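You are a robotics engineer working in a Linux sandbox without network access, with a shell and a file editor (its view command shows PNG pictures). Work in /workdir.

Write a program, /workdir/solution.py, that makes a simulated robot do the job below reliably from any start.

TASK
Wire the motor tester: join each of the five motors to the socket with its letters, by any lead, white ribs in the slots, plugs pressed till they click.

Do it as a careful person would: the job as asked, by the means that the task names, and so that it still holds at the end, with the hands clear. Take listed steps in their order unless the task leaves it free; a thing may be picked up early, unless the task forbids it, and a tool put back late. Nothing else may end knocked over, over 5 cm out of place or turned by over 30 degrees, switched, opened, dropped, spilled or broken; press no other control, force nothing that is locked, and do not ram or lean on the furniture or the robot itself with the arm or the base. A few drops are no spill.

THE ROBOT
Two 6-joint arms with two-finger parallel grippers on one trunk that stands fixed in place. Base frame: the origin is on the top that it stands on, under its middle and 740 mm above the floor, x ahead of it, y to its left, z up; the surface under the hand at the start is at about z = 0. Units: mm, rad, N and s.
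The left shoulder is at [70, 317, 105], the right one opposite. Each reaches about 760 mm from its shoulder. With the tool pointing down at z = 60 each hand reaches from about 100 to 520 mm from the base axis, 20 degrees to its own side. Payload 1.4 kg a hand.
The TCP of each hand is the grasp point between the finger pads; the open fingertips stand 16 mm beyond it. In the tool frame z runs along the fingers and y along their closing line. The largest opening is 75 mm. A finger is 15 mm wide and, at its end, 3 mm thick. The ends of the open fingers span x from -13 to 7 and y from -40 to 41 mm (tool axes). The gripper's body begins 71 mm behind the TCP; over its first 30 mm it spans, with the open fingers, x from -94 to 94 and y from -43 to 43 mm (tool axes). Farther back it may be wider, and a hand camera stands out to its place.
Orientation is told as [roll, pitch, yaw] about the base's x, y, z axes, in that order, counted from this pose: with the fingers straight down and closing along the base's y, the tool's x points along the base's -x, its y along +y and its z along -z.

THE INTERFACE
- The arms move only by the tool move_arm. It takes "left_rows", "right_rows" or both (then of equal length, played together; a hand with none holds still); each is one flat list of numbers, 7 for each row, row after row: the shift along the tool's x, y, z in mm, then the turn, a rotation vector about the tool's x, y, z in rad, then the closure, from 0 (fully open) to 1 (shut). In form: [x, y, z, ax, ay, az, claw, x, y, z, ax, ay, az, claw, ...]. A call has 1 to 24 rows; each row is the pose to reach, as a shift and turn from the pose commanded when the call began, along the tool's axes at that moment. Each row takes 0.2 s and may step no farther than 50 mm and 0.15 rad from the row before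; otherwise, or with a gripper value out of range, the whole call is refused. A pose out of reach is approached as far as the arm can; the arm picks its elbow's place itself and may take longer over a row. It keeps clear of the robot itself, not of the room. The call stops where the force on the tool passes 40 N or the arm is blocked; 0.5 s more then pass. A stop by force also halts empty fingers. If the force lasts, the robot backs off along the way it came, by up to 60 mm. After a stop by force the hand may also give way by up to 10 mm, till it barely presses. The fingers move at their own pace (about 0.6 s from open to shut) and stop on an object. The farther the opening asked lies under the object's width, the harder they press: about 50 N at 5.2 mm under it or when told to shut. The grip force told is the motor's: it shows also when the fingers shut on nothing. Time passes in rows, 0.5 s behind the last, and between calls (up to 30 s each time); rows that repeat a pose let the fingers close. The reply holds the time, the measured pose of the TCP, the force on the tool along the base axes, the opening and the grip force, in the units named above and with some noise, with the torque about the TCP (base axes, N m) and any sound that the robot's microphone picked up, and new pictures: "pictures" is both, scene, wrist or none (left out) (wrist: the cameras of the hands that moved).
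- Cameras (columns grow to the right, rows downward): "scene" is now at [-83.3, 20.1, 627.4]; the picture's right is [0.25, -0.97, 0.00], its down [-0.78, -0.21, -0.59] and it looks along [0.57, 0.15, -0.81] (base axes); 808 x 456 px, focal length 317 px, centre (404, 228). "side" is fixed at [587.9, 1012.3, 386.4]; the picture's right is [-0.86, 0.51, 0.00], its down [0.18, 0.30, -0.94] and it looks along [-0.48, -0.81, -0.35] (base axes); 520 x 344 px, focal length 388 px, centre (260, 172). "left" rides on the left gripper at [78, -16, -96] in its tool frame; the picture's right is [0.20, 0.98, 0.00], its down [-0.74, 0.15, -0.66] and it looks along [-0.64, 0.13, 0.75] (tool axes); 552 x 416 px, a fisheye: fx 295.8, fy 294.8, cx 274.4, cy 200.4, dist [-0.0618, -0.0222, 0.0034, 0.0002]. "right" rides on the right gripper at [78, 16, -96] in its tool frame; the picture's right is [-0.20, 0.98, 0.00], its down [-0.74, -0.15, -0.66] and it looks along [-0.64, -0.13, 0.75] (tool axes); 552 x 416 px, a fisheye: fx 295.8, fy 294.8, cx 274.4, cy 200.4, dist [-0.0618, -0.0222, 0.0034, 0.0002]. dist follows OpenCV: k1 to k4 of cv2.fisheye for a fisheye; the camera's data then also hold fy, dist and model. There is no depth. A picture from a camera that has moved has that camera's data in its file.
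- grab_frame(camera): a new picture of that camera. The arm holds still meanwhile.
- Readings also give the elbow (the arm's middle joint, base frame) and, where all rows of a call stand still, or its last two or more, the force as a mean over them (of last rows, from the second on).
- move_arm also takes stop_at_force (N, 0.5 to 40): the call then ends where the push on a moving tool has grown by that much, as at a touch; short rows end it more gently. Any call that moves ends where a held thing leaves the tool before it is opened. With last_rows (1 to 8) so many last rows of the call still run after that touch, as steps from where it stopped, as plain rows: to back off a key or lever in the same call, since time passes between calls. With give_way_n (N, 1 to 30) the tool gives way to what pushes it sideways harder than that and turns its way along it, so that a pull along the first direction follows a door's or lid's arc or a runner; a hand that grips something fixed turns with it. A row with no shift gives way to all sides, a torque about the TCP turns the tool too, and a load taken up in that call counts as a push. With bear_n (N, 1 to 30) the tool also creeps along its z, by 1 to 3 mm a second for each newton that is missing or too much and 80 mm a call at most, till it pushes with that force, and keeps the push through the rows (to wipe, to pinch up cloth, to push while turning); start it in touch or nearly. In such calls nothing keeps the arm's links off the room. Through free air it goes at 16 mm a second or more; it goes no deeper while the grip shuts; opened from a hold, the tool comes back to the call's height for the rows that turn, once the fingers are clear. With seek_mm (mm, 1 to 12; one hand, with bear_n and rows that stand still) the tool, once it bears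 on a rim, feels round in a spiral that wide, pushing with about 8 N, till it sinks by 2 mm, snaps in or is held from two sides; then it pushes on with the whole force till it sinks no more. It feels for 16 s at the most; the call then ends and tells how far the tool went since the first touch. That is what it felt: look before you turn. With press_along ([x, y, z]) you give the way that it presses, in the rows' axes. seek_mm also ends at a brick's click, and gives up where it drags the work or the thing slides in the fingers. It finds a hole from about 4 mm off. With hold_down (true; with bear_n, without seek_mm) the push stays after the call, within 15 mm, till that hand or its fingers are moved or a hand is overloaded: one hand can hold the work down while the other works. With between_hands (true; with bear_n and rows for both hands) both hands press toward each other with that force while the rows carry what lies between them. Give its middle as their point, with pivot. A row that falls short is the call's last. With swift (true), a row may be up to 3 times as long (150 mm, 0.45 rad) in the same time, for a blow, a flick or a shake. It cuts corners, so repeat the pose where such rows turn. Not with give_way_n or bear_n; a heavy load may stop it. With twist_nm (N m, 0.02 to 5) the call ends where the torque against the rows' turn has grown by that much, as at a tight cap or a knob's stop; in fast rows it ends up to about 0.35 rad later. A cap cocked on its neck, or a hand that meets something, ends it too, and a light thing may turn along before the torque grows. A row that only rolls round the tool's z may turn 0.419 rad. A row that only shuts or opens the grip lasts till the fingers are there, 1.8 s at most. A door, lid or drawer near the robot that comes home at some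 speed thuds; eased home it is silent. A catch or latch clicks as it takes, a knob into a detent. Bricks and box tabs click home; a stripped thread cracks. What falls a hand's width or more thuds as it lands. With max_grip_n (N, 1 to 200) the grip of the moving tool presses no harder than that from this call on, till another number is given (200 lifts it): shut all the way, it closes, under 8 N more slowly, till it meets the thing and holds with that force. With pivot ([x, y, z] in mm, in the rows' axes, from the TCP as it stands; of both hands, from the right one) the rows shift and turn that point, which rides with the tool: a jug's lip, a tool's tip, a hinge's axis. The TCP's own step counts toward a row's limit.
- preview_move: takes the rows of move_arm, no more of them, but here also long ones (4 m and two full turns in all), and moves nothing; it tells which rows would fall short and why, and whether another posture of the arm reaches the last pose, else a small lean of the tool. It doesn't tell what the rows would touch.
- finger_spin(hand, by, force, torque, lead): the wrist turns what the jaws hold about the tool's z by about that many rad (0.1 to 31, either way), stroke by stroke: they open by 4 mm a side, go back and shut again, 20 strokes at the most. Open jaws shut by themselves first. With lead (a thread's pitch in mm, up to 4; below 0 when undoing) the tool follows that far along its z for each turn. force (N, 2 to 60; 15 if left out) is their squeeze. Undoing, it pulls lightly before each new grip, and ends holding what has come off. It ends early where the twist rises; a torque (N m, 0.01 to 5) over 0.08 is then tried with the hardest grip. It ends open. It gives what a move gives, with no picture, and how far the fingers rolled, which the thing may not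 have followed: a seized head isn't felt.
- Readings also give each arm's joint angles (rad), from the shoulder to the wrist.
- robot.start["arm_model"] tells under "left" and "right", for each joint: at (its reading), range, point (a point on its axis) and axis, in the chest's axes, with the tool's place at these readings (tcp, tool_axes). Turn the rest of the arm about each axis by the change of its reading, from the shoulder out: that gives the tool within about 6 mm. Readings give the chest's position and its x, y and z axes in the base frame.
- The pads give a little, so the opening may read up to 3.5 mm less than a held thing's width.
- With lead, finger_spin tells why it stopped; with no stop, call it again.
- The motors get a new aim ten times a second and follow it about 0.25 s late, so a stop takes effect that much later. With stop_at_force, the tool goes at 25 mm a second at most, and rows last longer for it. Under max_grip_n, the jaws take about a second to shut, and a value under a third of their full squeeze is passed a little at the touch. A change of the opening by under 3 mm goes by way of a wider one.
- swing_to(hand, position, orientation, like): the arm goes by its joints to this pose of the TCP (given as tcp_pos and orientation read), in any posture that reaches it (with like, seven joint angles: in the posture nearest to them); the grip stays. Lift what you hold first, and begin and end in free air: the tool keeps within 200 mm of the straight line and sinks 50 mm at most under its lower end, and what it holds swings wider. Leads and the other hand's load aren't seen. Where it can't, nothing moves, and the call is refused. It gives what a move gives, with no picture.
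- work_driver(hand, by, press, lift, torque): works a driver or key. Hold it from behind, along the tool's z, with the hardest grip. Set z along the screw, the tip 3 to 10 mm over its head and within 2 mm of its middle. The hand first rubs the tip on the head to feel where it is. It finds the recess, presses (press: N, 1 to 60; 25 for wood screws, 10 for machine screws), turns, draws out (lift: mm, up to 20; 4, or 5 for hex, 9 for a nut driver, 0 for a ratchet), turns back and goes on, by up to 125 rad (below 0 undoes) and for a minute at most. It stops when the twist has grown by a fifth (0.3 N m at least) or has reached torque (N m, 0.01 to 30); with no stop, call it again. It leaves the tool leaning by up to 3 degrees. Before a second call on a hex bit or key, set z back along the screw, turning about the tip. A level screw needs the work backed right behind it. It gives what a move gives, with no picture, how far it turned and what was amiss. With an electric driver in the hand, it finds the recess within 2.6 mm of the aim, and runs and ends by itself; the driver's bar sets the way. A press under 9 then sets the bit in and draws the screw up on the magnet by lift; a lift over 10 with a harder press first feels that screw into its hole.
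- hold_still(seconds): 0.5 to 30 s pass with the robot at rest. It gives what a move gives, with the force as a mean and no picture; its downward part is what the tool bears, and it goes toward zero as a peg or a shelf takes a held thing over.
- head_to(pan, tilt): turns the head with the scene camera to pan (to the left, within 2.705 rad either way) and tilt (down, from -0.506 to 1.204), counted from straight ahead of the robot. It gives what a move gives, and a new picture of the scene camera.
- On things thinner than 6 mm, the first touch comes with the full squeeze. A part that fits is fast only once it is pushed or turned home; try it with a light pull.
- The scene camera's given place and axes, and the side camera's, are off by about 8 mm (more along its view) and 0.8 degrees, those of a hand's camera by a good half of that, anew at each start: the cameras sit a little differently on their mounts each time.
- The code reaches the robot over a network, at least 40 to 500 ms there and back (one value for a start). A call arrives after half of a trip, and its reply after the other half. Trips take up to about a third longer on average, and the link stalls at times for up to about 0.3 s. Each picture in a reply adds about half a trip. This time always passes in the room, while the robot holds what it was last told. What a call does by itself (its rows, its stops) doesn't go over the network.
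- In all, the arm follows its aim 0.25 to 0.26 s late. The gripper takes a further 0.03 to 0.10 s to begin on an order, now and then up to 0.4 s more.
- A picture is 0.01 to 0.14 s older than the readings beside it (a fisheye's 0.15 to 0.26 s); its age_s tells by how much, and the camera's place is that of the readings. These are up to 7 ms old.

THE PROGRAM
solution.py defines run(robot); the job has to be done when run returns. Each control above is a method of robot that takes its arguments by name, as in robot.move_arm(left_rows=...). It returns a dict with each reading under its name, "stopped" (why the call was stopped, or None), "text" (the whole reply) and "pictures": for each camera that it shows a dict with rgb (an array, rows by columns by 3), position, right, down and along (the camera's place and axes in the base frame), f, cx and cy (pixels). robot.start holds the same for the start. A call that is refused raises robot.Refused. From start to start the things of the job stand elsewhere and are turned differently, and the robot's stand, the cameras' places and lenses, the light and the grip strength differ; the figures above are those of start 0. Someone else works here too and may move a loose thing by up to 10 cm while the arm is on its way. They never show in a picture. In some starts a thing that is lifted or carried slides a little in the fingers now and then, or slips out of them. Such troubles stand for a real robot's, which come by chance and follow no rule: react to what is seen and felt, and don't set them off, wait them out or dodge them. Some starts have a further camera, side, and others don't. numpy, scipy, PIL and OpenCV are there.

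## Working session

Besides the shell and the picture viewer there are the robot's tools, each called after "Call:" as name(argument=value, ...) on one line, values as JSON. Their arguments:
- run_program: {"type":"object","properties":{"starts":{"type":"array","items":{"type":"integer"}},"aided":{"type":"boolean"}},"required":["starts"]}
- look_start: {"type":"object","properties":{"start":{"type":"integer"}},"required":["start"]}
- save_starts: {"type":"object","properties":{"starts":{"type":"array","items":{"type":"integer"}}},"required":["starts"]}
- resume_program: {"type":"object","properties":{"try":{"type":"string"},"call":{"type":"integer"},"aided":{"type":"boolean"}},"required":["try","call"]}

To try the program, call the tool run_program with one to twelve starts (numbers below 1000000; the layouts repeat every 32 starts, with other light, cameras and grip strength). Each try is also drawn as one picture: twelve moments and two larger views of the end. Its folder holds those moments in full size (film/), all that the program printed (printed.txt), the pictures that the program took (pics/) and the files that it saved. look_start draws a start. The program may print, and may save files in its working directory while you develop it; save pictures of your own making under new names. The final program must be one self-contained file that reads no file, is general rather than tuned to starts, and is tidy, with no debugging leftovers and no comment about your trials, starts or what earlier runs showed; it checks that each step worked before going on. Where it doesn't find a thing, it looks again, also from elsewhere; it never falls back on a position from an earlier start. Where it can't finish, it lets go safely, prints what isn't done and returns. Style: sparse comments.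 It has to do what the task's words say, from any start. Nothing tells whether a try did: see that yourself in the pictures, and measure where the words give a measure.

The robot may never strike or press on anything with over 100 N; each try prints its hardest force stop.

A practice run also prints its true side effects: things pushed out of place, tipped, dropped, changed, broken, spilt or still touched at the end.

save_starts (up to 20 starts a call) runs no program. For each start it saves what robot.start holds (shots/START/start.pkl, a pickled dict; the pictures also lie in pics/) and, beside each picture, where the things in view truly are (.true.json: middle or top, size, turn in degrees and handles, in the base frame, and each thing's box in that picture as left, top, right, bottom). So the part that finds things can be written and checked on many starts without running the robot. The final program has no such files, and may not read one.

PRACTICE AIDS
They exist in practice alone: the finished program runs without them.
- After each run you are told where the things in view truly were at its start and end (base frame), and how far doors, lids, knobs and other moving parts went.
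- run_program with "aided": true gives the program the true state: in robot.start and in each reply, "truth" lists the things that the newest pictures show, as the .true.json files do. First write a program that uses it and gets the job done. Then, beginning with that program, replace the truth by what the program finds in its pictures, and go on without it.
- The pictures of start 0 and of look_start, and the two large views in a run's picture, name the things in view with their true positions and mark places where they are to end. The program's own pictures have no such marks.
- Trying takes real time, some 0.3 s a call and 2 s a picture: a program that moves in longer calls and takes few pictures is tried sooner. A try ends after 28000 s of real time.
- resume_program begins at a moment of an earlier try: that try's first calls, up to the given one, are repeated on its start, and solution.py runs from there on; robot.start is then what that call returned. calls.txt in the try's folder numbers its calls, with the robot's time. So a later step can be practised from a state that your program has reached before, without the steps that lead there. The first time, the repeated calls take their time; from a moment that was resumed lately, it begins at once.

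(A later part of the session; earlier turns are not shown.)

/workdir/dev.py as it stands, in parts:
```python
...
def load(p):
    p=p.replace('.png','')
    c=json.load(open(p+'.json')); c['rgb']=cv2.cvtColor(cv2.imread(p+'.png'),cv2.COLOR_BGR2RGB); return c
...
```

```bash
cd /workdir; sed -n 290,545p src/s6_job.py; cat src/dbg.py; cat x_land.py
```

```text
        self.sightings[colour].insert(0, self.laid[-1])
        self.let_go()

    def let_go(self):
        arm, self.hold = self.arm, None
        arm.grip(max(arm.width + 2, 28), max_grip_n=FIRM_GRIP)
        G = arm.tool
        arm.go([shifted(G, 25 * way_out(G)), arm.eased(shifted(G, 70 * way_out(G)))], step=[12, 25], look=True)
        return self.view()

    def trail(self, colour, G, rim, hover):
        """Lift the held plug till its lead hangs free, and come down so that the other plug is laid beside the tester."""
        arm, side = self.arm, np.sign(rim[1]) or 1
        others = [p for c, places in self.sightings.items() if c != colour for p in places[:2]]
        spots = [np.array([x, side * y, 8.0]) for x in LANDINGS[0] for y in LANDINGS[1]]
        spot = max(spots, key=lambda s: min([norm(s - o) for o in others] + [60]) - norm(s[:2] - spots[0][:2]) / 10
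                   - 15 * sum(norm(s - o) < 5 for o in self.landed.setdefault(colour, [])))
        self.landed[colour].append(spot)
        self.sightings[colour] = [spot]
        via = arm.eased(pose(G[:3, :3], [*(G[:3, 3] - rim + spot - [7, side * 23, 0])[:2], 145]))
        dbg('  throw', spot, via[:3, 3])
        arm.go([arm.eased(shifted(M, (z - M[2, 3]) * UP)) for M, z in ((arm.tool, 200), (via, 310))], step=45, turn=0.14, rest=3)
        arm.go([via, shifted(hover, 8 * UP), hover], step=[25, 20, 10], look=True)

    def press(self, poses, forces):
        """Push the held plug through these poses; whether it clicked."""
        arm, clicks = self.arm, self.arm.clicks
        arm.go(poses, step=4, forces=np.outer(forces, -UP), rest=1)
        if arm.clicks == clicks:
            arm.go(poses[-1:], step=4, forces=[-21 * UP], rest=1)
        return arm.clicks > clicks

    def press_in(self, colour, hold, socket, swings):
        """Bring the nose into the socket along the camera's line of sight, and press till it clicks."""
        arm, rim, depth = self.arm, SOCKETS[socket], hold.middle[2]

        def tool_at(depth, sight=UP):
            swing = np.clip(hold.swing, min(swings), max(swings))
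            R = SOCKET_AXES @ Hold(hold.middle, swing, hold.roll).pose[:3, :3].T
            return pose(R, rim - sight * depth / sight[2] - R @ hold.nose)

        def measure():
            self.view(held=True)
            eye = arm.calibration.mount[:3, 3]
            middle = eye + (hold.middle - eye) * (depth - eye[2]) / (hold.middle[2] - eye[2])
            return self.see_hold(colour, Hold(middle, hold.swing, hold.roll).nearby((0,), (0, -0.2, 0.2)) + hold.nearby((-4, 4)))
        sight = unit(tool_at(0)[:3, :3] @ (arm.calibration.mount[:3, 3] - hold.nose))
        arm.grip(0, max_grip_n=FIRM_GRIP)
        hover = tool_at(-18, sight)
        if self.sockets_of(colour):
            arm.travel(hover, CLEAR_HEIGHT, look=True)
        else:
            self.trail(colour, tool_at(0), rim, hover)
        for attempt in range(3):
            hold = measure()
            if min(abs(hold.swing - s) for s in swings) > rad(10):
                raise Failed('the plug has turned in the fingers')
            for _ in range(3):
                arm.go([arm.tool @ inv(self.seen_tool) @ tool_at(-7, sight)], step=6, look=True)
                hold = measure()
                eye = (self.seen_tool @ arm.calibration.mount)[:3, 3]
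                d = apply(self.seen_tool, hold.nose) - eye
                miss = eye + d * (rim[2] - eye[2]) / d[2] - rim
                dbg('  miss', miss, 'nose', eye + d - rim)
                if norm(miss) < 1.3:
                    break
            local = arm.tool @ inv(self.seen_tool)
            over = sight * [1, 1, 0] / -sight[2] * 1.5
            poses = [tool_at(-1, sight), tool_at(3.5, sight), shifted(tool_at(5), over), tool_at(9), tool_at(10)]
            clicked = self.press([local @ G for G in poses], [0, 1, 6, 11, 15])
            reached = rim[2] - apply(inv(local) @ arm.tool, hold.nose)[2]
            dbg('  pressed', clicked, apply(inv(local) @ arm.tool, hold.nose) - rim, arm.reply['left_contact_force'], truth(self, colour))
            if clicked:
                self.seated[socket] = colour
                arm.go([arm.tool], forces=[-3 * UP], step=8)
                arm.pops += self.rise(self.let_go(), socket)[1] < 0.25
                return
            if reached < 8:
                depth -= np.clip(reached - 2, -4, 4)
            arm.go([arm.tool, local @ tool_at(-7), local @ tool_at(-18, sight)], step=8, look=True)
        raise Failed('the plug does not click')

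    def take_hold(self, socket, swing):
        """Grip the plug that stands in this socket; the fingers come in from behind, under the arch of its lead."""
        arm, hold = self.arm, Hold.by_tail(swing, 0)
        G = seated_pose(socket) @ inv(hold.pose)
        arm.travel(arm.eased(shifted(G, [12, 0, 26])), CLEAR_HEIGHT, width=34, look=True)
        if self.rise(self.view(), socket)[1] < 0.25:
            del self.seated[socket]
            raise Failed('the plug is no longer in its socket')
        local = arm.tool @ inv(self.seen_tool)
        arm.go([local @ shifted(G, 18 * UP), local @ G], step=8, width=28)
        arm.settle(local @ G, 1.5)
        hold = Hold(apply(inv(arm.tool) @ local, seated_pose(socket)[:3, 3]), swing, 0)
        arm.grip(0, max_grip_n=FIRM_GRIP)
        if not 13.5 < arm.width < 17.5:
            raise Failed(f'the fingers closed to {arm.width} mm')
        return hold

    def move(self, socket, target):
        """Pull the plug out of one socket and press it into another."""
        arm, colour = self.arm, self.seated[socket]
        here, there = self.plan.swings(socket, 0), self.plan.swings(target, 0)
        if not here or not there:
            raise Failed('the socket is out of reach')
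        hold = self.take_hold(socket, middle_swing([s for s in here if fits(s, there)] or here))
        G, pops = arm.tool, arm.pops
        del self.seated[socket]
        self.hold = hold
        try:
            arm.go([shifted(G, 3 * UP), shifted(G, 14 * UP), shifted(G, 35 * UP)], step=[6, 6, 12], forces=[12 * UP, 6 * UP, 0 * UP], look=True)
        finally:
            arm.pops = max(pops, arm.pops - 1)
        self.press_in(colour, self.see_hold(colour, hold.nearby()), target, there)

    def twisted(self, colour, P, side):
        """Whether, with this plug in the end socket on that side, the lead's other plug would hang over the tester."""
        others = [o - P[:3, 3] for o in self.sightings[colour] if 25 < norm(o - P[:3, 3]) < 150]
        return bool(others) and min(others, key=norm) @ P[:3, 1] * side < 0

    def plug_in(self, colour, socket):
        """Seat a loose plug of this colour in the socket."""
        anchor = next((SOCKETS[s] for s in self.sockets_of(colour)), None)
        found, side = self.find(colour, anchor), np.sign(SOCKETS[socket][1]) * (anchor is None)
        if all(self.twisted(colour, P, side) for P, _ in found):
            P = found[0][0]
            found += self.examine(colour, min((o for o in self.sightings[colour] if norm(o - P[:3, 3]) > 25), key=lambda o: norm(o - P[:3, 3])))
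        options = [(self.plan.choose(P, socket), P, views) for P, views in found]
        options = [(choice[0] + 1.5 * self.twisted(colour, P, side), *choice[1:], P, views) for choice, P, views in options if choice]
        if not options:
            raise Failed('the plug is out of reach')
        cost, planned, usable, P, views = min(options, key=lambda o: o[0])
        dbg('  grasp', round(cost, 2), round(deg(planned.swing)), planned.roll, usable)
        hold = self.pick(colour, P, views, planned)
        swings = self.plan.swings(socket, hold.roll)
        if swings:
            hold = self.stand_up(colour, hold, swings, np.sign((SOCKETS[socket] if anchor is None else anchor)[1]) or 1)
        if not swings or not fits(hold.swing, swings):
            raise Failed('the plug is held the wrong way')
        self.press_in(colour, hold, socket, swings)

    def recover(self, colour):
        """Put down what is in the hand, and get clear."""
        try:
            if self.hold and 10 < self.arm.width < 17.5:
                anchor = next((SOCKETS[s] for s in self.sockets_of(colour)), None)
                return self.lay_down(colour, self.hold, anchor)
        except (Failed, Blocked):
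            pass
        try:
            self.let_go()
        except Blocked:
            pass

    def review(self):
        """Look at all plugs that are in, and find those that were heard to come loose: they are out, or need pressing."""
        arm, seen = self.arm, {}
        loose, arm.pops = arm.pops, 0
        for y in (100, 0, -100):
            self.visit((-20, y, 185), 180, width=70)
            view = self.view()
            for socket in self.seated:
                if abs(SOCKETS[socket][1] - y) < 80:
                    seen[socket] = max(seen.get(socket, (0, 0)), self.rise(view, socket), key=lambda f: f[1])
        for socket in sorted(seen, key=lambda s: (seen[s][1] > 0.25, -seen[s][0])):
            if seen[socket][1] < 0.25:
                del self.seated[socket]
                loose -= 1
            elif loose > 0:
                self.take_hold(socket, middle_swing(self.plan.swings(socket, 0) or [0]))
                loose -= self.press([shifted(arm.tool, -3 * UP)], [14])
                arm.go([arm.tool], forces=[-3 * UP], step=8)
                self.let_go()

    def join(self, colour, motor, box, side):
        """Take the next step toward joining the motor to the box.

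        The first plug waits in the motor at the end of the row, for only there does the second come to lie in the open.
        """
        held = self.sockets_of(colour)
        if any(self.seated.get(s, colour) != colour for s in (motor, box)):
            raise Failed('another lead is in the way')
        ends = [s for s in (END_SOCKETS[side], END_SOCKETS[-side]) if self.seated.get(s, colour) == colour
                and norm(SOCKETS[s] - SOCKETS[box]) < LEAD_REACH]
        waiting = motor if motor in END_SOCKETS.values() or not ends else ends[0]
        if len(held) == 2:
            self.move(*(s for s in held if s not in (motor, box)), *(s for s in (motor, box) if s not in held))
        elif held and self.setbacks >= 2:
            self.setbacks = 0
            self.move(held[0], waiting)
        else:
            self.plug_in(colour, waiting if not held else motor if box in held else box)

    def assign(self):
        """(colour, motor, box, side) for each motor: the inner ones first, with the leads that lie where room is needed."""
        for place in sorted(SEARCH, key=lambda s: s[0][0]):
            if all(self.sightings.values()):
                break
            self.visit(*place)
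            self.view()
        places = {colour: np.array(seen[:2] or [np.zeros(3)]) for colour, seen in self.sightings.items()}
        dbg({c: np.round(s).tolist() for c, s in self.sightings.items()}, 'foot', self.arm.foot)
        pairs = [[s for s in SOCKETS if self.names[s] == name] for name in NAMES]
        jobs = []
        for motor, box in sorted(pairs, key=lambda p: (p[0] in END_SOCKETS.values(), abs(SOCKETS[p[1]][1]), SOCKETS[p[1]][1])):
            side = int(np.sign(SOCKETS[motor if motor in END_SOCKETS.values() else box][1])) or 1
            colour = min(places, key=lambda c: norm(places[c][:, :2] - [LANDINGS[0][0], side * LANDINGS[1][0]], axis=1).min())
            del places[colour]
            jobs.append((colour, motor, box, side))
        return jobs

    def wire(self):
        """Join all motors; gives the letters of those that are not joined."""
        jobs, self.setbacks, reviewed = self.assign(), 0, False
        failures = {job: 0 for job in jobs}
        while True:
            left = [job for job in jobs if set(self.sockets_of(job[0])) != set(job[1:3])]
            job = next((job for job in left if failures[job] < ATTEMPTS), None)
            dbg('==', job, self.sockets_of(job and job[0]), 't', self.arm.reply['clock'], 'call', ncall())
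            if not job and reviewed and not self.arm.pops or sum(failures.values()) > 4 * ATTEMPTS:
                return [self.names[job[1]] for job in left]
            try:
                reviewed = not job or self.arm.pops > 0
                if reviewed:
                    self.review()
                else:
                    self.join(*job)
                    self.setbacks = 0
            except (Failed, Blocked) as trouble:
                job = job or jobs[-1]
                # print(f'{self.names[job[1]]}, {job[0]} lead: {trouble}')  # restore
                dbg('  !!', trouble)
                failures[job] += 1
                self.setbacks += 1
                self.recover(job[0])

    def park(self):
        self.arm.travel(self.arm.eased(pose(leaning([-1, -1], 0), (-40, 290, 240))), 240)


def run(robot):
    try:
        job = Wiring(robot)
    except (Failed, Blocked) as trouble:
        return print('Nothing is wired:', trouble)
    try:  # dbg
        print('open', job.wire())
        job.park()
    except TimeUp: pass  # dbg
    except Exception: import traceback; dbg(traceback.format_exc()); print('CRASH')  # dbg
    finish(job)  # dbg
import pickle as _pickle, time as _time
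np.set_printoptions(suppress=True,precision=1,linewidth=250)
_log=[]; _snaps=[]; _n=[0]; CAP=1e9
class TimeUp(BaseException): pass
def dbg(*a):
    open('log.txt','a').write(' '.join(str(x) for x in a)+'\n')
def deg(x): return np.degrees(x)
def ncall(): return _n[0]
_read=Arm.read
def _read2(self,reply):
    _read(self,reply); _n[0]+=reply is not self.robot.start
    if reply.get('heard'): dbg('  HEARD',reply['heard'],'call',_n[0])
    if reply['clock']>CAP and self.width>40: raise TimeUp()
Arm.read=_read2
def truths(job,col):
    B=inv(pose(None,np.r_[np.round((job.arm.calibration.board[:2,3]-[297,270])/50)*50+[297,270],0]))
    return [(apply(B,t['centre']),t['yaw'],t['tilt']) for t in job.arm.reply.get('truth',[]) if t['name']==col+' lead plug']
def truth(job,col):
    return ' '.join(f"<{c.round()} y{y:.0f} t{t}>" for c,y,t in truths(job,col))
def true_hold(job,col):
    T=[apply(inv(job.arm.tool),t[0]) for t in truths(job,col)]
    return 'T'+str(min(T,key=norm).round()) if T else ''
def draw(v,P,r=45,s=3,text='',parts=None):
    m=v.pixels(P[:3,3]).round().astype(int); im=cv2.copyMakeBorder(np.ascontiguousarray(v.cam['rgb'][...,::-1]),r,r,r,r,0); m=np.clip(m,0,np.array(v.cam['rgb'].shape[1::-1])-1)
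    t=cv2.resize(im[m[1]:m[1]+2*r,m[0]:m[0]+2*r],None,fx=s,fy=s,interpolation=cv2.INTER_CUBIC); X=v.X@P; t=(255*(t/255.)**.75).astype(np.uint8)
    for V in parts or PLUG+[RELIEF]+[RIB]*int(-X[:3,0]@X[:3,3]>0):
        h=hull(v.cam,apply(X,V)); cv2.polylines(t,[np.int32(((h[1]-m+r+.5)*s-.5)*16)],True,(0,255,255),1,cv2.LINE_AA,4)
    cv2.putText(t,text,(3,14),0,.45,(255,255,255),1); return t
def snap(v,P,text,job,col):
    n=len(_snaps); _snaps.append(n); cv2.imwrite(f'snap{n:03d}.jpg',draw(v,P,s=2,text=f'{n} {text}')); dbg('      snap',n)
    d=dict(n=n,text=text,cam={k:x for k,x in v.cam.items() if k!='rgb'},call=_n[0],C=v.C,bench=v.bench,hidden=v.hidden,P=P,colour=col,truth=truths(job,col),
           tool=job.arm.tool,seen=getattr(job,'seen_tool',None),width=job.arm.width,seated=dict(job.seated),mount=job.arm.calibration.mount,clock=job.arm.reply['clock'])
    _pickle.dump(d,open('views.pkl','ab'))
def finish(job):
    print('seated',len(job.seated),'t',job.arm.reply['clock']); dbg('END seated',len(job.seated),'t',job.arm.reply['clock'])
    job.robot.grab_frame(camera='scene')
    try: job.robot.grab_frame(camera='side')
    except Exception: pass
def run(robot):
    job = Wiring(robot); arm=job.arm
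    try:
        key=int(abs(robot.start['left_tcp_pos'][0]*10+robot.start['right_tcp_pos'][1]*10))
        global LIGHT_GRIP
        LIGHT_GRIP=[3,7,5][key%3]; colour=['green','orange','blue','yellow'][key//3%4]
        side=1 if colour in('green','blue','red') else -1; socket=END_SOCKETS[side]
        dbg('==',colour,LIGHT_GRIP,[],'t',arm.reply['clock'],'call',ncall()); print(colour,LIGHT_GRIP)
        def press_in(colour,hold,socket,swings):
            arm.grip(0,max_grip_n=FIRM_GRIP); rim=SOCKETS[socket]
            R = SOCKET_AXES @ Hold(hold.middle, np.clip(hold.swing, min(swings), max(swings)), hold.roll).pose[:3, :3].T
            G=pose(R,rim+3*UP-R@hold.nose)
            for k,(dx,dy,z) in enumerate([(0,0,120),(-45,40,150),(-100,40,130)]):
                via=arm.eased(shifted(G,[dx,dy*side,z-G[2,3]+15])); top=arm.eased(shifted(via,(310-via[2,3])*UP))
                arm.go([arm.eased(shifted(arm.tool,(200-arm.tool[2,3])*UP)),top],step=45,turn=.14,rest=3)
                arm.go([via,shifted(G,[0,0,16]),G],step=[25,20,10],look=True)
                v=job.view(held=True); T=truths(job,colour); 
                snap(v,pose(None,max(T,key=lambda t:norm(t[0]-rim-16*UP))[0]),f'land{k}',job,colour)
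                if len(T)<2: arm.reply=dict(arm.reply,truth=robot.grab_frame(camera='scene')['truth'])
                dbg('  land',k,truth(job,colour),arm.reply['clock'])
        job.press_in=press_in
        job.plug_in(colour,socket)
    except TimeUp: pass
    except Exception: import traceback; dbg(traceback.format_exc()); print('CRASH')
```

```bash
cd /workdir; cat src/s3_plug.py; sed -n 1,60p src/s2_board.py
```

```text
# ---------------------------------------------------------------- plugs and fingers
PLUG = [block((-6.3, 6.3), (-8.05, 8.05), (-16, 6), 1.25), block((-4.1, 4.1), (-6.9, 6.9), (6, 16), 0.4),
        block((0, 5.7), (-1.6, 1.6), (6, 16))]
RELIEF = block((-2.8, 2.8), (-2.8, 2.8), (-26, -16), 1.5)
RIB = np.array([[6.35, y, z] for y in (-1.83, 1.83) for z in (-14.75, 5.2)])

def finger(width, side, sections=((16, -4.6, 2.76), (-2, -20.8, 5.9))):
    return np.array([[x, side * (width / 2 + y), z] for z, back, thick in sections for x in (6.55, back) for y in (0.1, thick)])

def finger_hulls(cam, X, width, sides=(-1, 1)):
    return [hull(cam, apply(X, finger(width, side, sections))) for side in sides
            for sections in (((16, -4.6, 2.76), (-2, -20.8, 5.9)), ((-2, -20.8, 5.9), (-55, -55, 26)))]

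def fit_fingers(cam, rgb, X, width, bench):
    """Pose of the tool in the camera's frame from the outlines of the fingertips, and the share of them found."""
    image = rgb.astype(np.float32)
    dark = np.clip((0.5 - image[..., 0] / bench[0]) / 0.15 + 0.5, 0, 1).astype(np.float32)
    def edge_points(X, side):
        P, N = outline(cam, X, [finger(width, side)], step=1.5)
        return P[P[:, 2] > -1.9], N[P[:, 2] > -1.9]
    shifts = np.stack(np.meshgrid(np.arange(-28, 29.0), np.arange(-28, 29.0)), -1).reshape(-1, 1, 2)
    tips, seen = np.array([[6.5, side * (width / 2 + 1), 14] for side in (-1, 1)]), []
    for side, tip in zip((-1, 1), tips):
        P, N = edge_points(X, side)
        U = project(cam, apply(X, P))
        score = (sample(dark, U - 1.5 * N + shifts) - sample(dark, U + 2 * N + shifts)).mean(1)
        seen.append(project(cam, apply(X, tip)) + shifts[score.argmax(), 0])
    place = lambda x: pose(rot(x[3:]), np.zeros(3)) @ X @ pose(p=x[:3])
    prior = lambda x: x * [0.05, 0.05, 0.05, 60, 60, 60]
    x = gauss_newton(lambda x: np.r_[(project(cam, apply(place(x), tips)) - seen).ravel(), prior(x) * 3], np.zeros(6), 0, 1)[0]
    for reach in (4, 2, 2):
        P, N = (np.concatenate(v) for v in zip(*[edge_points(place(x), side) for side in (-1, 1)]))
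        U = project(cam, apply(place(x), P))
        at, strength = find_edges(image, dark, U, N, reach)
        k = strength > 0.5
        E = (U + at[:, None] * N)[k]
        x, r, _ = gauss_newton(lambda x: np.r_[((project(cam, apply(place(x), P[k])) - E) * N[k]).sum(1), prior(x)], x, k.sum(), 0.5)
    return place(x), (np.abs(r[:-6]) < 0.6).sum() / len(P)


class View:
    """A picture with the pose of its camera and the outlines of what hides part of it."""

    def __init__(self, cam, C, bench, hidden=()):
        self.cam, self.C, self.X, self.bench, self.hidden = cam, C, inv(C), bench, hidden
        self.image, self.likes = cam['rgb'].astype(np.float32), {}

    def like(self, colour):
        if colour not in self.likes:
            self.likes[colour] = likeness(self.image, colour, self.bench).astype(np.float32)
        return self.likes[colour]

    def pixels(self, P):
        return project(self.cam, apply(self.X, P))

    def shows(self, p):
        """Whether the point is well within the picture and not behind a finger."""
        u = self.pixels(p)
        return norm(u - [self.cam['cx'], self.cam['cy']]) < 260 and 20 < u[1] < 290 and all(outside(h, u) > 10 for h in self.hidden)

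    def patches(self, colour):
        """Where patches of this colour and of about a plug's size are, if they lie on something; the likeliest first."""
        mask = cv2.morphologyEx(np.uint8(self.like(colour) > 0.5), cv2.MORPH_OPEN, np.ones((3, 3), np.uint8))
        mask = cv2.morphologyEx(mask, cv2.MORPH_CLOSE, np.ones((9, 9), np.uint8))
        _, _, stats, centres = cv2.connectedComponentsWithStats(mask)
        found = []
        for area, centre in zip(stats[1:, cv2.CC_STAT_AREA], centres[1:]):
            eye, d = self.C[:3, 3], self.C[:3, :3] @ ray(self.cam, centre)
            if area < 25 or d[2] > -0.3:
                continue
            line = eye + np.arange(60.0, 700, 2)[:, None] * d
            p = line[np.argmax(line[:, 2] < support(line) + 8)]
            size = area * (norm(p - eye) / self.cam['f']) ** 2
            if 80 < size < 1500:
                found.append((abs(np.log(size / 480)), p))
        return [p for _, p in sorted(found, key=lambda f: f[0])]

    def plug_edges(self, colour, P, reach):
        """Points on the plug's outline and its rib's, their normals, the pixels found for them, and which way they grow."""
        X, like, found = self.X @ P, self.like(colour), []
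        facing = -X[:3, 0] @ X[:3, 3] > 0.3 * norm(X[:3, 3])
        for parts, inside, grow in [(PLUG, like, 1)] + [([RIB], 1 - like, 0)] * int(facing):
            points, N = outline(self.cam, X, parts, self.hidden)
            if len(points):
                U = project(self.cam, apply(X, points))
                at, strength = find_edges(self.image, inside, U, N, reach if grow else min(reach, 3))
                found.append(np.c_[points, N, U + at[:, None] * N, np.full(len(at), grow)][strength > 0.35])
        return np.concatenate(found + [np.zeros((0, 8))])

    def plug_match(self, colour, P):
        """0..1: how well the picture shows a plug of this colour with the pose P."""
        X, S = self.X @ P, 3
        U = project(self.cam, apply(X, np.concatenate(PLUG + [RELIEF])))
        low, high = np.maximum(U.min(0) - 6, 0).astype(int), np.minimum(U.max(0) + 7, self.image.shape[1::-1]).astype(int)
        if (high - low).min() < 8:
            return 0.0

        def mask(outlines):
            m = np.zeros(((high - low) * S)[::-1], np.uint8)
            for U in outlines:
                cv2.fillConvexPoly(m, np.int32(((U - low + 0.5) * S - 0.5) * 16), 255, shift=4)
            return cv2.resize(m, tuple(high - low), interpolation=cv2.INTER_AREA) / 255.0
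        body, rib, relief = (mask(hull(self.cam, apply(X, V))[1] for V in parts) for parts in (PLUG, [RIB], [RELIEF]))
        rib *= -X[:3, 0] @ apply(X, RIB[0]) > 0
        if X[:3, 2] @ apply(X, [0, 0, -16]) > 0:
            body *= 1 - relief
        relief *= 1 - body
        shown = 1 - mask(h[1] for h in self.hidden)
        box = slice(low[1], high[1]), slice(low[0], high[0])
        like, want = self.like(colour)[box] * shown, body * (1 - rib) * shown
        near = cv2.dilate(np.uint8(body > 0.5), np.ones((9, 9), np.uint8))
        light = self.image[box].max(-1) / self.bench[0]
        cable = (light < 0.4) & (like < 0.5)
        weight = (near + 2 * cv2.dilate(rib, np.ones((3, 3)))) * np.minimum(np.clip(light / 0.08 - 1, 0.2, 1), 1 - 0.5 * cable)
        overlap = (np.minimum(like, want) * weight).sum() / ((np.maximum(like, want) * weight).sum() + 20)
        return overlap * (0.85 + 0.15 * (((light < 0.42) * relief * shown).sum() + 2) / ((relief * shown).sum() + 4))

    def rib_evidence(self, colour, P):
        """Above 0 if the white rib shows where the pose P has it, below 0 if it should and doesn't."""
        X = self.X @ P
        facing = -X[:3, 0] @ unit(apply(X, [6.3, 0, -5]))
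        U = project(self.cam, apply(X, [[[6.3, y, z] for z in np.linspace(-13, 3, 9)] for y in (0, -4.6, 4.6)]))
        shown = np.all([outside(h, U[0]) > 1 for h in self.hidden] + [np.ones(9, bool)], 0)
        if facing < 0.15 or shown.sum() < 4:
            return 0.0
        I = sample(self.image, U)[:, shown]
        pale = I.min(-1) / (I.max(-1) + 4)
        brighter = I[0].min(-1) > I[1:].min((0, 2)) + 4
        return min(1, (facing - 0.15) / 0.25) * (np.mean(np.clip((pale[0] - pale[1:].min(0)) / 0.25, 0, 1) * brighter) - 0.5)


def fit_plug(views, colour, place, x, prior, reaches=(6, 3, 2, 2)):
    """Fit x so that a plug with the pose place(x) lies on its edges in the views. Gives x and how well it matches.

    The first view counts as exact; the others may be off by a pixel or two.
    """
    n = len(x)
    x = np.r_[x, np.zeros(2 * len(views) - 1)]

    def poses(x):
        P = place(x[:n])
        return [P] + [shifted(P, v.C[:3, :2] @ d) for v, d in zip(views[1:], x[n + 1:].reshape(-1, 2))]
    for reach in reaches:
        edges = [v.plug_edges(colour, P, reach) for v, P in zip(views, poses(x))]
        count = sum(len(e) for e in edges)
        if count < 10:
            return x[:n], 0.0

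        def residual(x):
            gaps = [((v.pixels(apply(P, e[:, :3])) - e[:, 5:7]) * e[:, 3:5]).sum(1) + x[n] * e[:, 7]
                    for v, P, e in zip(views, poses(x), edges)]
            return np.concatenate(gaps + [prior(x[:n]), x[n:n + 1] * 3, x[n + 1:] * 1.5])
        x = gauss_newton(residual, x, count, 0.25 * reach, 2)[0]
    return x[:n], np.mean([v.plug_match(colour, P) + 0.15 * v.rib_evidence(colour, P) for v, P in zip(views, poses(x))])


SKIN = np.concatenate([V[:8] + t * (V[8:] - V[:8]) for V in PLUG[:2] for t in (0, 0.33, 0.67, 1)])


def height_over_support(P):
    points = apply(P, SKIN)
    return (points[:, 2] - support(points, 2)).min()


def slid(view, P, height):
    """The pose P moved along the line of sight to this height."""
    d = P[:3, 3] - view.C[:3, 3]
    return shifted(P, d * (height - P[2, 3]) / d[2])


def refit_plug(views, colour, P, stiffness=(0.02, 0.02, 0.02, 2, 2, 2), contact=0.6, reaches=(6, 3, 2, 2), afloat=0.0):
    """The best pose near P. Pictures tell distance poorly, so the plug is drawn toward what it would lie on."""
    floor = support(apply(P, SKIN), 2) + afloat

    def prior(x):
        gap = (apply(P @ twist(x), SKIN)[:, 2] - floor).min()
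        return np.r_[x * stiffness, contact * 8 * np.tanh(gap / 8) if gap > 0 else contact * gap]
    x, match = fit_plug(views, colour, lambda x: P @ twist(x), np.zeros(6), prior, reaches)
    P = P @ twist(x)
    return P, match - 0.4 * max(0, P[2, 2] - 0.25)


def rolled(P, angle):
    return P @ pose(rot([0, 0, angle]))


def guess_plug(view, colour, p):
    """A few poses, with different axes, that suit the patch at p."""
    guesses = [pose(rot([0, 0, yaw]) @ rot([0, dip, 0]) @ axes(UP, [1, 0, 0]) @ rot([0, 0, roll]), p)
               for yaw in rad(np.arange(0, 360, 20)) for dip in rad([0, 30, 60]) for roll in rad([0, 90])]
    guesses = [slid(view, P, P[2, 3] - np.clip(height_over_support(P), -14, 9)) for P in guesses]
    guesses.sort(key=lambda P: -view.plug_match(colour, P))
    guesses = guesses[:6] + [P @ pose(rot([np.pi, 0, 0])) for P in guesses[:2]]
    fits = sorted((refit_plug([view], colour, P, reaches=(6, 3, 2)) for P in guesses), key=lambda f: -f[1])
    return distinct_axes(fits)


def distinct_axes(fits):
    kept = []
    for P, match in fits:
        if match > fits[0][1] - 0.12 and all(P[:3, 2] @ Q[:3, 2] < np.cos(rad(18)) for Q in kept):
            kept.append(P)
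    return kept[:3]


def identify_plug(views, colour, guesses):
    """Poses near these, with any roll, and how well each matches the views; the best first."""
    fits = [refit_plug(views, colour, P, reaches=(7, 4, 2)) for P in guesses] if len(views) > 1 else [(P, 0) for P in guesses]
    fits = sorted(fits, key=lambda f: -f[1])[:2]
    fits = [refit_plug(views, colour, rolled(P, roll), reaches=(4, 2, 2))
            for k, (P, _) in enumerate(fits) for roll in rad(np.arange(0, 360, 90 if k else 45))]
    return sorted(fits, key=lambda f: -f[1])


def plain_to_see(views, colour, fits):
    """Whether the best of these fits has its rib in sight and no rival."""
    P, match = fits[0]
    rival = max([m for Q, m in fits if norm(rotvec(P[:3, :3].T @ Q[:3, :3])) > rad(40)], default=0)
    return match > max(0.7, rival + 0.04) and max(v.rib_evidence(colour, P) for v in views) > 0.2


class Hold:
    """How a plug sits between the fingers: its middle, its swing about the closing line, and its roll in quarter turns."""
    HINGES = np.array([[2.5, 0.0, -15.3], [4.2, 0.0, -15.3]] * 2)
    SLIDE = np.array([2.0, 0.0, -2.5])

    def __init__(self, middle, swing, roll):
        self.middle, self.swing, self.roll = np.array(middle, float), swing, roll
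        self.pose = pose(rot([0, swing, 0]) @ rot([0, 0, roll * np.pi / 2]), middle)
        self.nose = apply(self.pose, [0, 0, 16])
        self.tip = self.middle + rot([0, swing, 0]) @ [(5.7, 6.9, 4.1, 6.9)[roll], 0, 16]
        self.width = 12.6 if roll % 2 else 16.1

    @classmethod
    def by_tail(cls, swing, roll, depth=4.0):
        """The hold from which the plug turns upright into the middle of the pads."""
        side = np.clip(swing / rad(30), -1, 1)
        return cls([2 * max(side, 0) - 1, 0, depth] - rot([0, swing, 0]) @ (cls.HINGES[roll] * [side, 0, 1]), swing, roll)

    def nearby(self, slides=(0, -4, 4), swings=(0,)):
        """Holds into which this one may have slipped."""
        return [Hold(self.swung(self.swing + s).middle + [d, 0, 0], self.swing + s, self.roll) for d in slides for s in swings]

    def swung(self, swing):
        """The hold after a push on the nose: the plug turns about its tail, and slides a little."""
        turn = swing - self.swing
        hinge = self.middle + rot([0, self.swing, 0]) @ self.HINGES[self.roll]
        return Hold(hinge + rot([0, turn, 0]) @ (self.middle - hinge) + min(turn, 0) * self.SLIDE, swing, self.roll)


def fit_hold(view, colour, guesses):
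    """The best hold near any of these, from a view in the tool's frame, and how well it matches.

    A plug that lies across the line of sight hardly shows its swing, so there the guess counts for more.
    """
    fits = []
    for g in guesses:
        stiffness = [0.05, 1.5, 2.0, 80 if g.swing > rad(35) else 8, 10, 10]

        def place(x):
            R = rot([0, g.swing + x[3], 0]) @ rot([x[4], 0, 0]) @ rot([0, 0, g.roll * np.pi / 2 + x[5]])
            return pose(R, (g.middle - 12 * g.pose[:3, 2]) * [1, 0, 1] + x[:3] + 12 * R[:, 2])
        x, match = fit_plug([view], colour, place, np.zeros(6), lambda x: x * stiffness)
        swing = g.swing + x[3]
        fits.append((Hold(apply(place(x), [0, 0, 16]) - rot([0, swing, 0]) @ [0, 0, 16], swing, g.roll), match))
    return max(fits, key=lambda f: f[1] - 0.25 * abs(f[0].swing - guesses[0].swing))


# ---------------------------------------------------------------- the tester
GLYPHS = {
    'X': (0.92, [[(0, 0), (.23, 0), (.92, 1), (.69, 1)], [(0, 1), (.23, 1), (.92, 0), (.69, 0)]]),
    'Y': (0.92, [[(0, 1), (.23, 1), (.46, .58), (.69, 1), (.92, 1), (.56, .42), (.56, 0), (.36, 0), (.36, .42)]]),
    'E': (0.80, [[(0, 0), (.8, 0), (.8, .165), (.2, .165), (.2, .425), (.74, .425), (.74, .585), (.2, .585),
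                  (.2, .835), (.78, .835), (.78, 1), (0, 1)]]),
    'Z': (0.82, [[(0, 0), (.82, 0), (.82, .165), (.24, .165), (.78, .85), (.78, 1), (.04, 1), (.04, .835),
                  (.54, .835), (0, .15)]]),
    'L': (0.76, [[(0, 0), (.76, 0), (.76, .165), (.2, .165), (.2, 1), (0, 1)]]),
    'R': (0.92, [[(0, 0), (.2, 0), (.2, .38), (.45, .38), (.68, 0), (.92, 0), (.65, .42), (.8, .52), (.86, .7),
                  (.8, .88), (.68, .97), (.5, 1), (0, 1), (0, .84), (.52, .84), (.62, .79), (.65, .69), (.62, .59),
                  (.52, .54), (.2, .54), (.2, .84), (0, .84)]])}
NAMES = ('X', 'Y', 'ZL', 'ZR', 'E')
SOCKETS = {('motor', k): np.array([55.0, 70.0 * (2 - k), 62.9]) for k in range(5)}
SOCKETS.update({('box', k): np.array([-55.0, 50.0 * (2 - k), 41.8]) for k in range(5)})
FLAT = np.array([[0, -1.0, 0], [-1.0, 0, 0]])
UPRIGHT = np.array([[0, -1.0, 0], [0, 0, -1.0]])
LABELS = {'motor': (18.2, 70, 6.2, FLAT, (30, 22), 17.5, 180, 1.5), 'box': (-84.85, 50, 30.2, FLAT, (30.4, 20.2), 16.1, 60, 2.5),
          'face': (42.7, 70, 30.1, UPRIGHT, (30, 23), 19.0, 230, 0)}
PX = 2
SOLIDS = np.array([[(-115, -180, -9), (122, 180, 6)], [(-101, -132.5, 0), (-34, 132.5, 30)]]
                  + [[(42, y - 22, 0), (85, y + 22, 52)] for y in range(-140, 141, 70)]
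                  + [[(85, y - 6, 24), (106, y + 6, 36)] for y in range(-140, 141, 70)]
                  + [[p - (6.8, 9.3, 11), p + (6.8, 9.3, 0)] for p in SOCKETS.values()], float)


def support(P, margin=0.0):
    """Height of the bench, plate, box or motor under each point."""
    over = ((P[:, None, :2] > SOLIDS[:7, 0, :2] + margin) & (P[:, None, :2] < SOLIDS[:7, 1, :2] - margin)).all(-1)
    return (over * SOLIDS[:7, 1, 2]).max(1)


def stencil(width, height, shapes):
    """Grey picture, PX pixels to the mm, of (polygon in mm, grey) shapes."""
    W, H = round(width * PX), round(height * PX)
    im = np.zeros((H * 8, W * 8), np.uint8)
    for polygon, grey in shapes:
        cv2.fillPoly(im, [np.int32(np.round(np.array(polygon) * [8 * PX, -8 * PX] + [W * 4 - 0.5, H * 4 - 0.5]))], grey)
    return cv2.GaussianBlur(cv2.resize(im, (W, H), interpolation=cv2.INTER_AREA).astype(np.float32), (0, 0), 0.8)

def oblong(w, h, y=0.0): return [(-w / 2, y - h / 2), (w / 2, y - h / 2), (w / 2, y + h / 2), (-w / 2, y + h / 2)]

def label(text, w, h, size, ground, margin):
    shapes = [(oblong(99, 99), ground), (oblong(w, h), 230)]
    x = -(sum(GLYPHS[c][0] + 0.13 for c in text) - 0.13) / 2
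    for c in text:
        shapes += [((np.array(p) + [x, -0.5]) * size, 40) for p in GLYPHS[c][1]]
        x += GLYPHS[c][0] + 0.13
    return stencil(w + 2 * margin, h + 2 * margin, shapes)

def label_mark(row, k, name):
    """(place, axes, stencil, least score, weight) of a label; without a name, a blend of all that it may bear."""
    x, pitch, z, plane, (w, h), size, ground, margin = LABELS[row]
    pictures = [label(n, w, h, {'ZL': 14.7, 'ZR': 13.3}.get(n, size), ground, margin) for n in ([name] if name else NAMES)]
    return np.array([x, pitch * (2 - k), z]), plane, np.mean(pictures, 0), 0.66 if name else 0.55, 1.0 if plane is FLAT else 0.5


def landmarks(names):
    """Everything on the tester that is tracked; `names` holds the letters that are known, by socket."""
    marks = [label_mark(row, k, names.get((row, k))) for row in ('motor', 'box') for k in range(5)]
```

```bash
cd /workdir; cat dev.py | head -60; ls runs | tail -30; cat lgo.sh; python3 - <<'E'
import pickle,numpy as np
np.set_printoptions(suppress=True,precision=3,linewidth=200)
s=pickle.load(open('shots/0/start.pkl','rb'))
m=s['arm_model']['left']
for k in m: print(k,np.array(m[k]))
E
```

```text
import glob,json,pickle,sys,time
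for f in sorted(glob.glob('/workdir/src/s[0-9]*.py'))+['/workdir/src/dbg.py']: exec(compile(open(f).read(),f,'exec'))
def load(p):
    p=p.replace('.png','')
    c=json.load(open(p+'.json')); c['rgb']=cv2.cvtColor(cv2.imread(p+'.png'),cv2.COLOR_BGR2RGB); return c
def mosaic(ims,n,out='/workdir/v/a.png'):
    h=max(i.shape[0] for i in ims); w=max(i.shape[1] for i in ims); M=np.zeros(((len(ims)+n-1)//n*h,n*w,3),np.uint8)
    for k,i in enumerate(ims):
        if i.ndim==2: i=cv2.cvtColor(i,cv2.COLOR_GRAY2BGR)
        M[k//n*h:k//n*h+i.shape[0],k%n*w:k%n*w+i.shape[1]]=i
    cv2.imwrite(out,M)
def draw(v,P,r=45,s=4,text='',parts=None):
    m=v.pixels(P[:3,3]).round().astype(int); im=cv2.copyMakeBorder(v.cam['rgb'][...,::-1],r,r,r,r,0); m=np.clip(m,0,np.array(v.cam['rgb'].shape[1::-1])-1)
    t=cv2.resize(im[m[1]:m[1]+2*r,m[0]:m[0]+2*r],None,fx=s,fy=s,interpolation=cv2.INTER_CUBIC); X=v.X@P
    for V in parts or PLUG+[RELIEF]+[RIB]*int(-X[:3,0]@X[:3,3]>0):
        h=hull(v.cam,apply(X,V)); cv2.polylines(t,[np.int32(((h[1]-m+r+.5)*s-.5)*16)],True,(0,255,255),1,cv2.LINE_AA,4)
    cv2.putText(t,text,(3,14),0,.5,(255,255,255),1); return t
def dbg(*a): print(*a)
class Fake:
    class Refused(Exception): pass
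    def __init__(s,k): s.start=pickle.load(open(f'/workdir/shots/{k}/start.pkl','rb'))
    def swing_to(s,**a): return s.start
def fake(k):
    B=pickle.load(open('/workdir/boards.pkl','rb'))[k]; B=B[-1] if isinstance(B,tuple) else B
    arm=Arm(Fake(k),B); return arm,Planner(arm,{}),B
def true_plugs(k,B):
    out={}
    for f in glob.glob(f'/workdir/shots/{k}/pics/*.true.json'):
        for t in json.load(open(f))['things']:
            if t['name'].endswith('lead plug'):
                y=rad(t['yaw']); out[(t['name'].split()[0],tuple(t['centre']))]=inv(B)@pose(axes(UP,[np.sin(y),-np.cos(y),0]),np.array(t['centre'])+[0,0,.3])
    return out
def mkview(d,C=None):
    cam=dict(d['cam'],rgb=cv2.imdecode(d['png'],1)); return View(cam,d['C'] if C is None else C,d['bench'],d['hidden'])
def perr(P,T):
    c,yaw,tilt=min(T,key=lambda t:norm(t[0]-P[:3,3])); w=-P[:3,1]; y=rad(yaw)
    return P[:3,3]-c, deg(np.arccos(-P[2,2]))-tilt, deg(np.arcsin(np.clip(w@[-np.sin(y),np.cos(y),0],-1,1))), w@[np.cos(y),np.sin(y),0]
def records(run,start):
    out=[]; f=open(f'/workdir/runs/{run}_start{start}/views.pkl','rb')
    while True:
        try: out.append(pickle.load(f))
        except EOFError: break
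    pics=sorted(glob.glob(f'/workdir/runs/{run}_start{start}/pics/*_left.json')); pos=np.array([json.load(open(p))['position'] for p in pics])
    B=pickle.load(open('/workdir/boards.pkl','rb'))[start%32]; B=B[-1] if isinstance(B,tuple) else B
    O=np.r_[np.round((B[:2,3]-[297,270])/50)*50+[297,270],0]
    for d in out:
        k=np.argmin(norm(pos-d['cam']['position'],axis=1)); d['pic']=pics[k][:-5]+'.png'
        tj=pics[k][:-5]+'.true.json'
        d['O']=O
    return out
def rview(d,C=None):
    cam=dict(d['cam'],rgb=cv2.cvtColor(cv2.imread(d['pic']),cv2.COLOR_BGR2RGB)); return View(cam,d['C'] if C is None else C,d['bench'],d['hidden'])
025_start5
025_start9
026_start0
026_start1
026_start10
026_start14
026_start17
026_start2
026_start27
026_start3
026_start30
026_start5
026_start8
026_start9
027_start0
027_start10
027_start14
027_start17
027_start2
027_start3
027_start5
027_start8
028_start0
028_start34
028_start35
028_start37
028_start38
028_start42
028_start46
028_start54
# lgo.sh RUN START CALL N : go lines from a call on
awk -v c="$3" -v n="$4" '/^==/{ if ($NF>=c) on=1 } on&&/^ +(go|miss|pressed|fix|touch|aim|light)/{print; if(++k>=n) exit}' runs/$1_start$2/log.txt | sed -E 's/ +/ /g; s/\[ /[/g; s/\. / /g; s/\.\]/]/g; s/ q \[[^]]*\]//; s/<[^>]*>//g' | cut -c1-170
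at [-1.026  0.031  0.     1.794  1.308  1.581 -1.022]
range [[-2.583  3.019]
 [-1.536  2.059]
 [ 0.     0.   ]
 [ 0.035  3.054]
 [-1.536  1.536]
 [ 0.035  3.107]
 [-2.059  2.059]]
point [[ 60.  300.  -40.9]
 [ 70.4 317.1   0. ]
 [ 70.4 317.1   0. ]
 [ 74.6 324.  263.9]
 [205.4 539.6 260.4]
 [226.2 574.  186.8]
 [205.5 540.7 151.1]]
axis [[ 0.     0.    -1.   ]
 [-0.855  0.518  0.   ]
 [ 0.     0.     0.   ]
 [-0.855  0.518  0.   ]
 [-0.855  0.518  0.   ]
 [ 0.518  0.855  0.009]
 [ 0.004 -0.013  1.   ]]
slides [False False False False False False False]
tcp [161.  542.2  20.3]
tool_axes [[-1.    -0.004  0.004]
 [-0.004  1.     0.013]
 [-0.004  0.013 -1.   ]]
```

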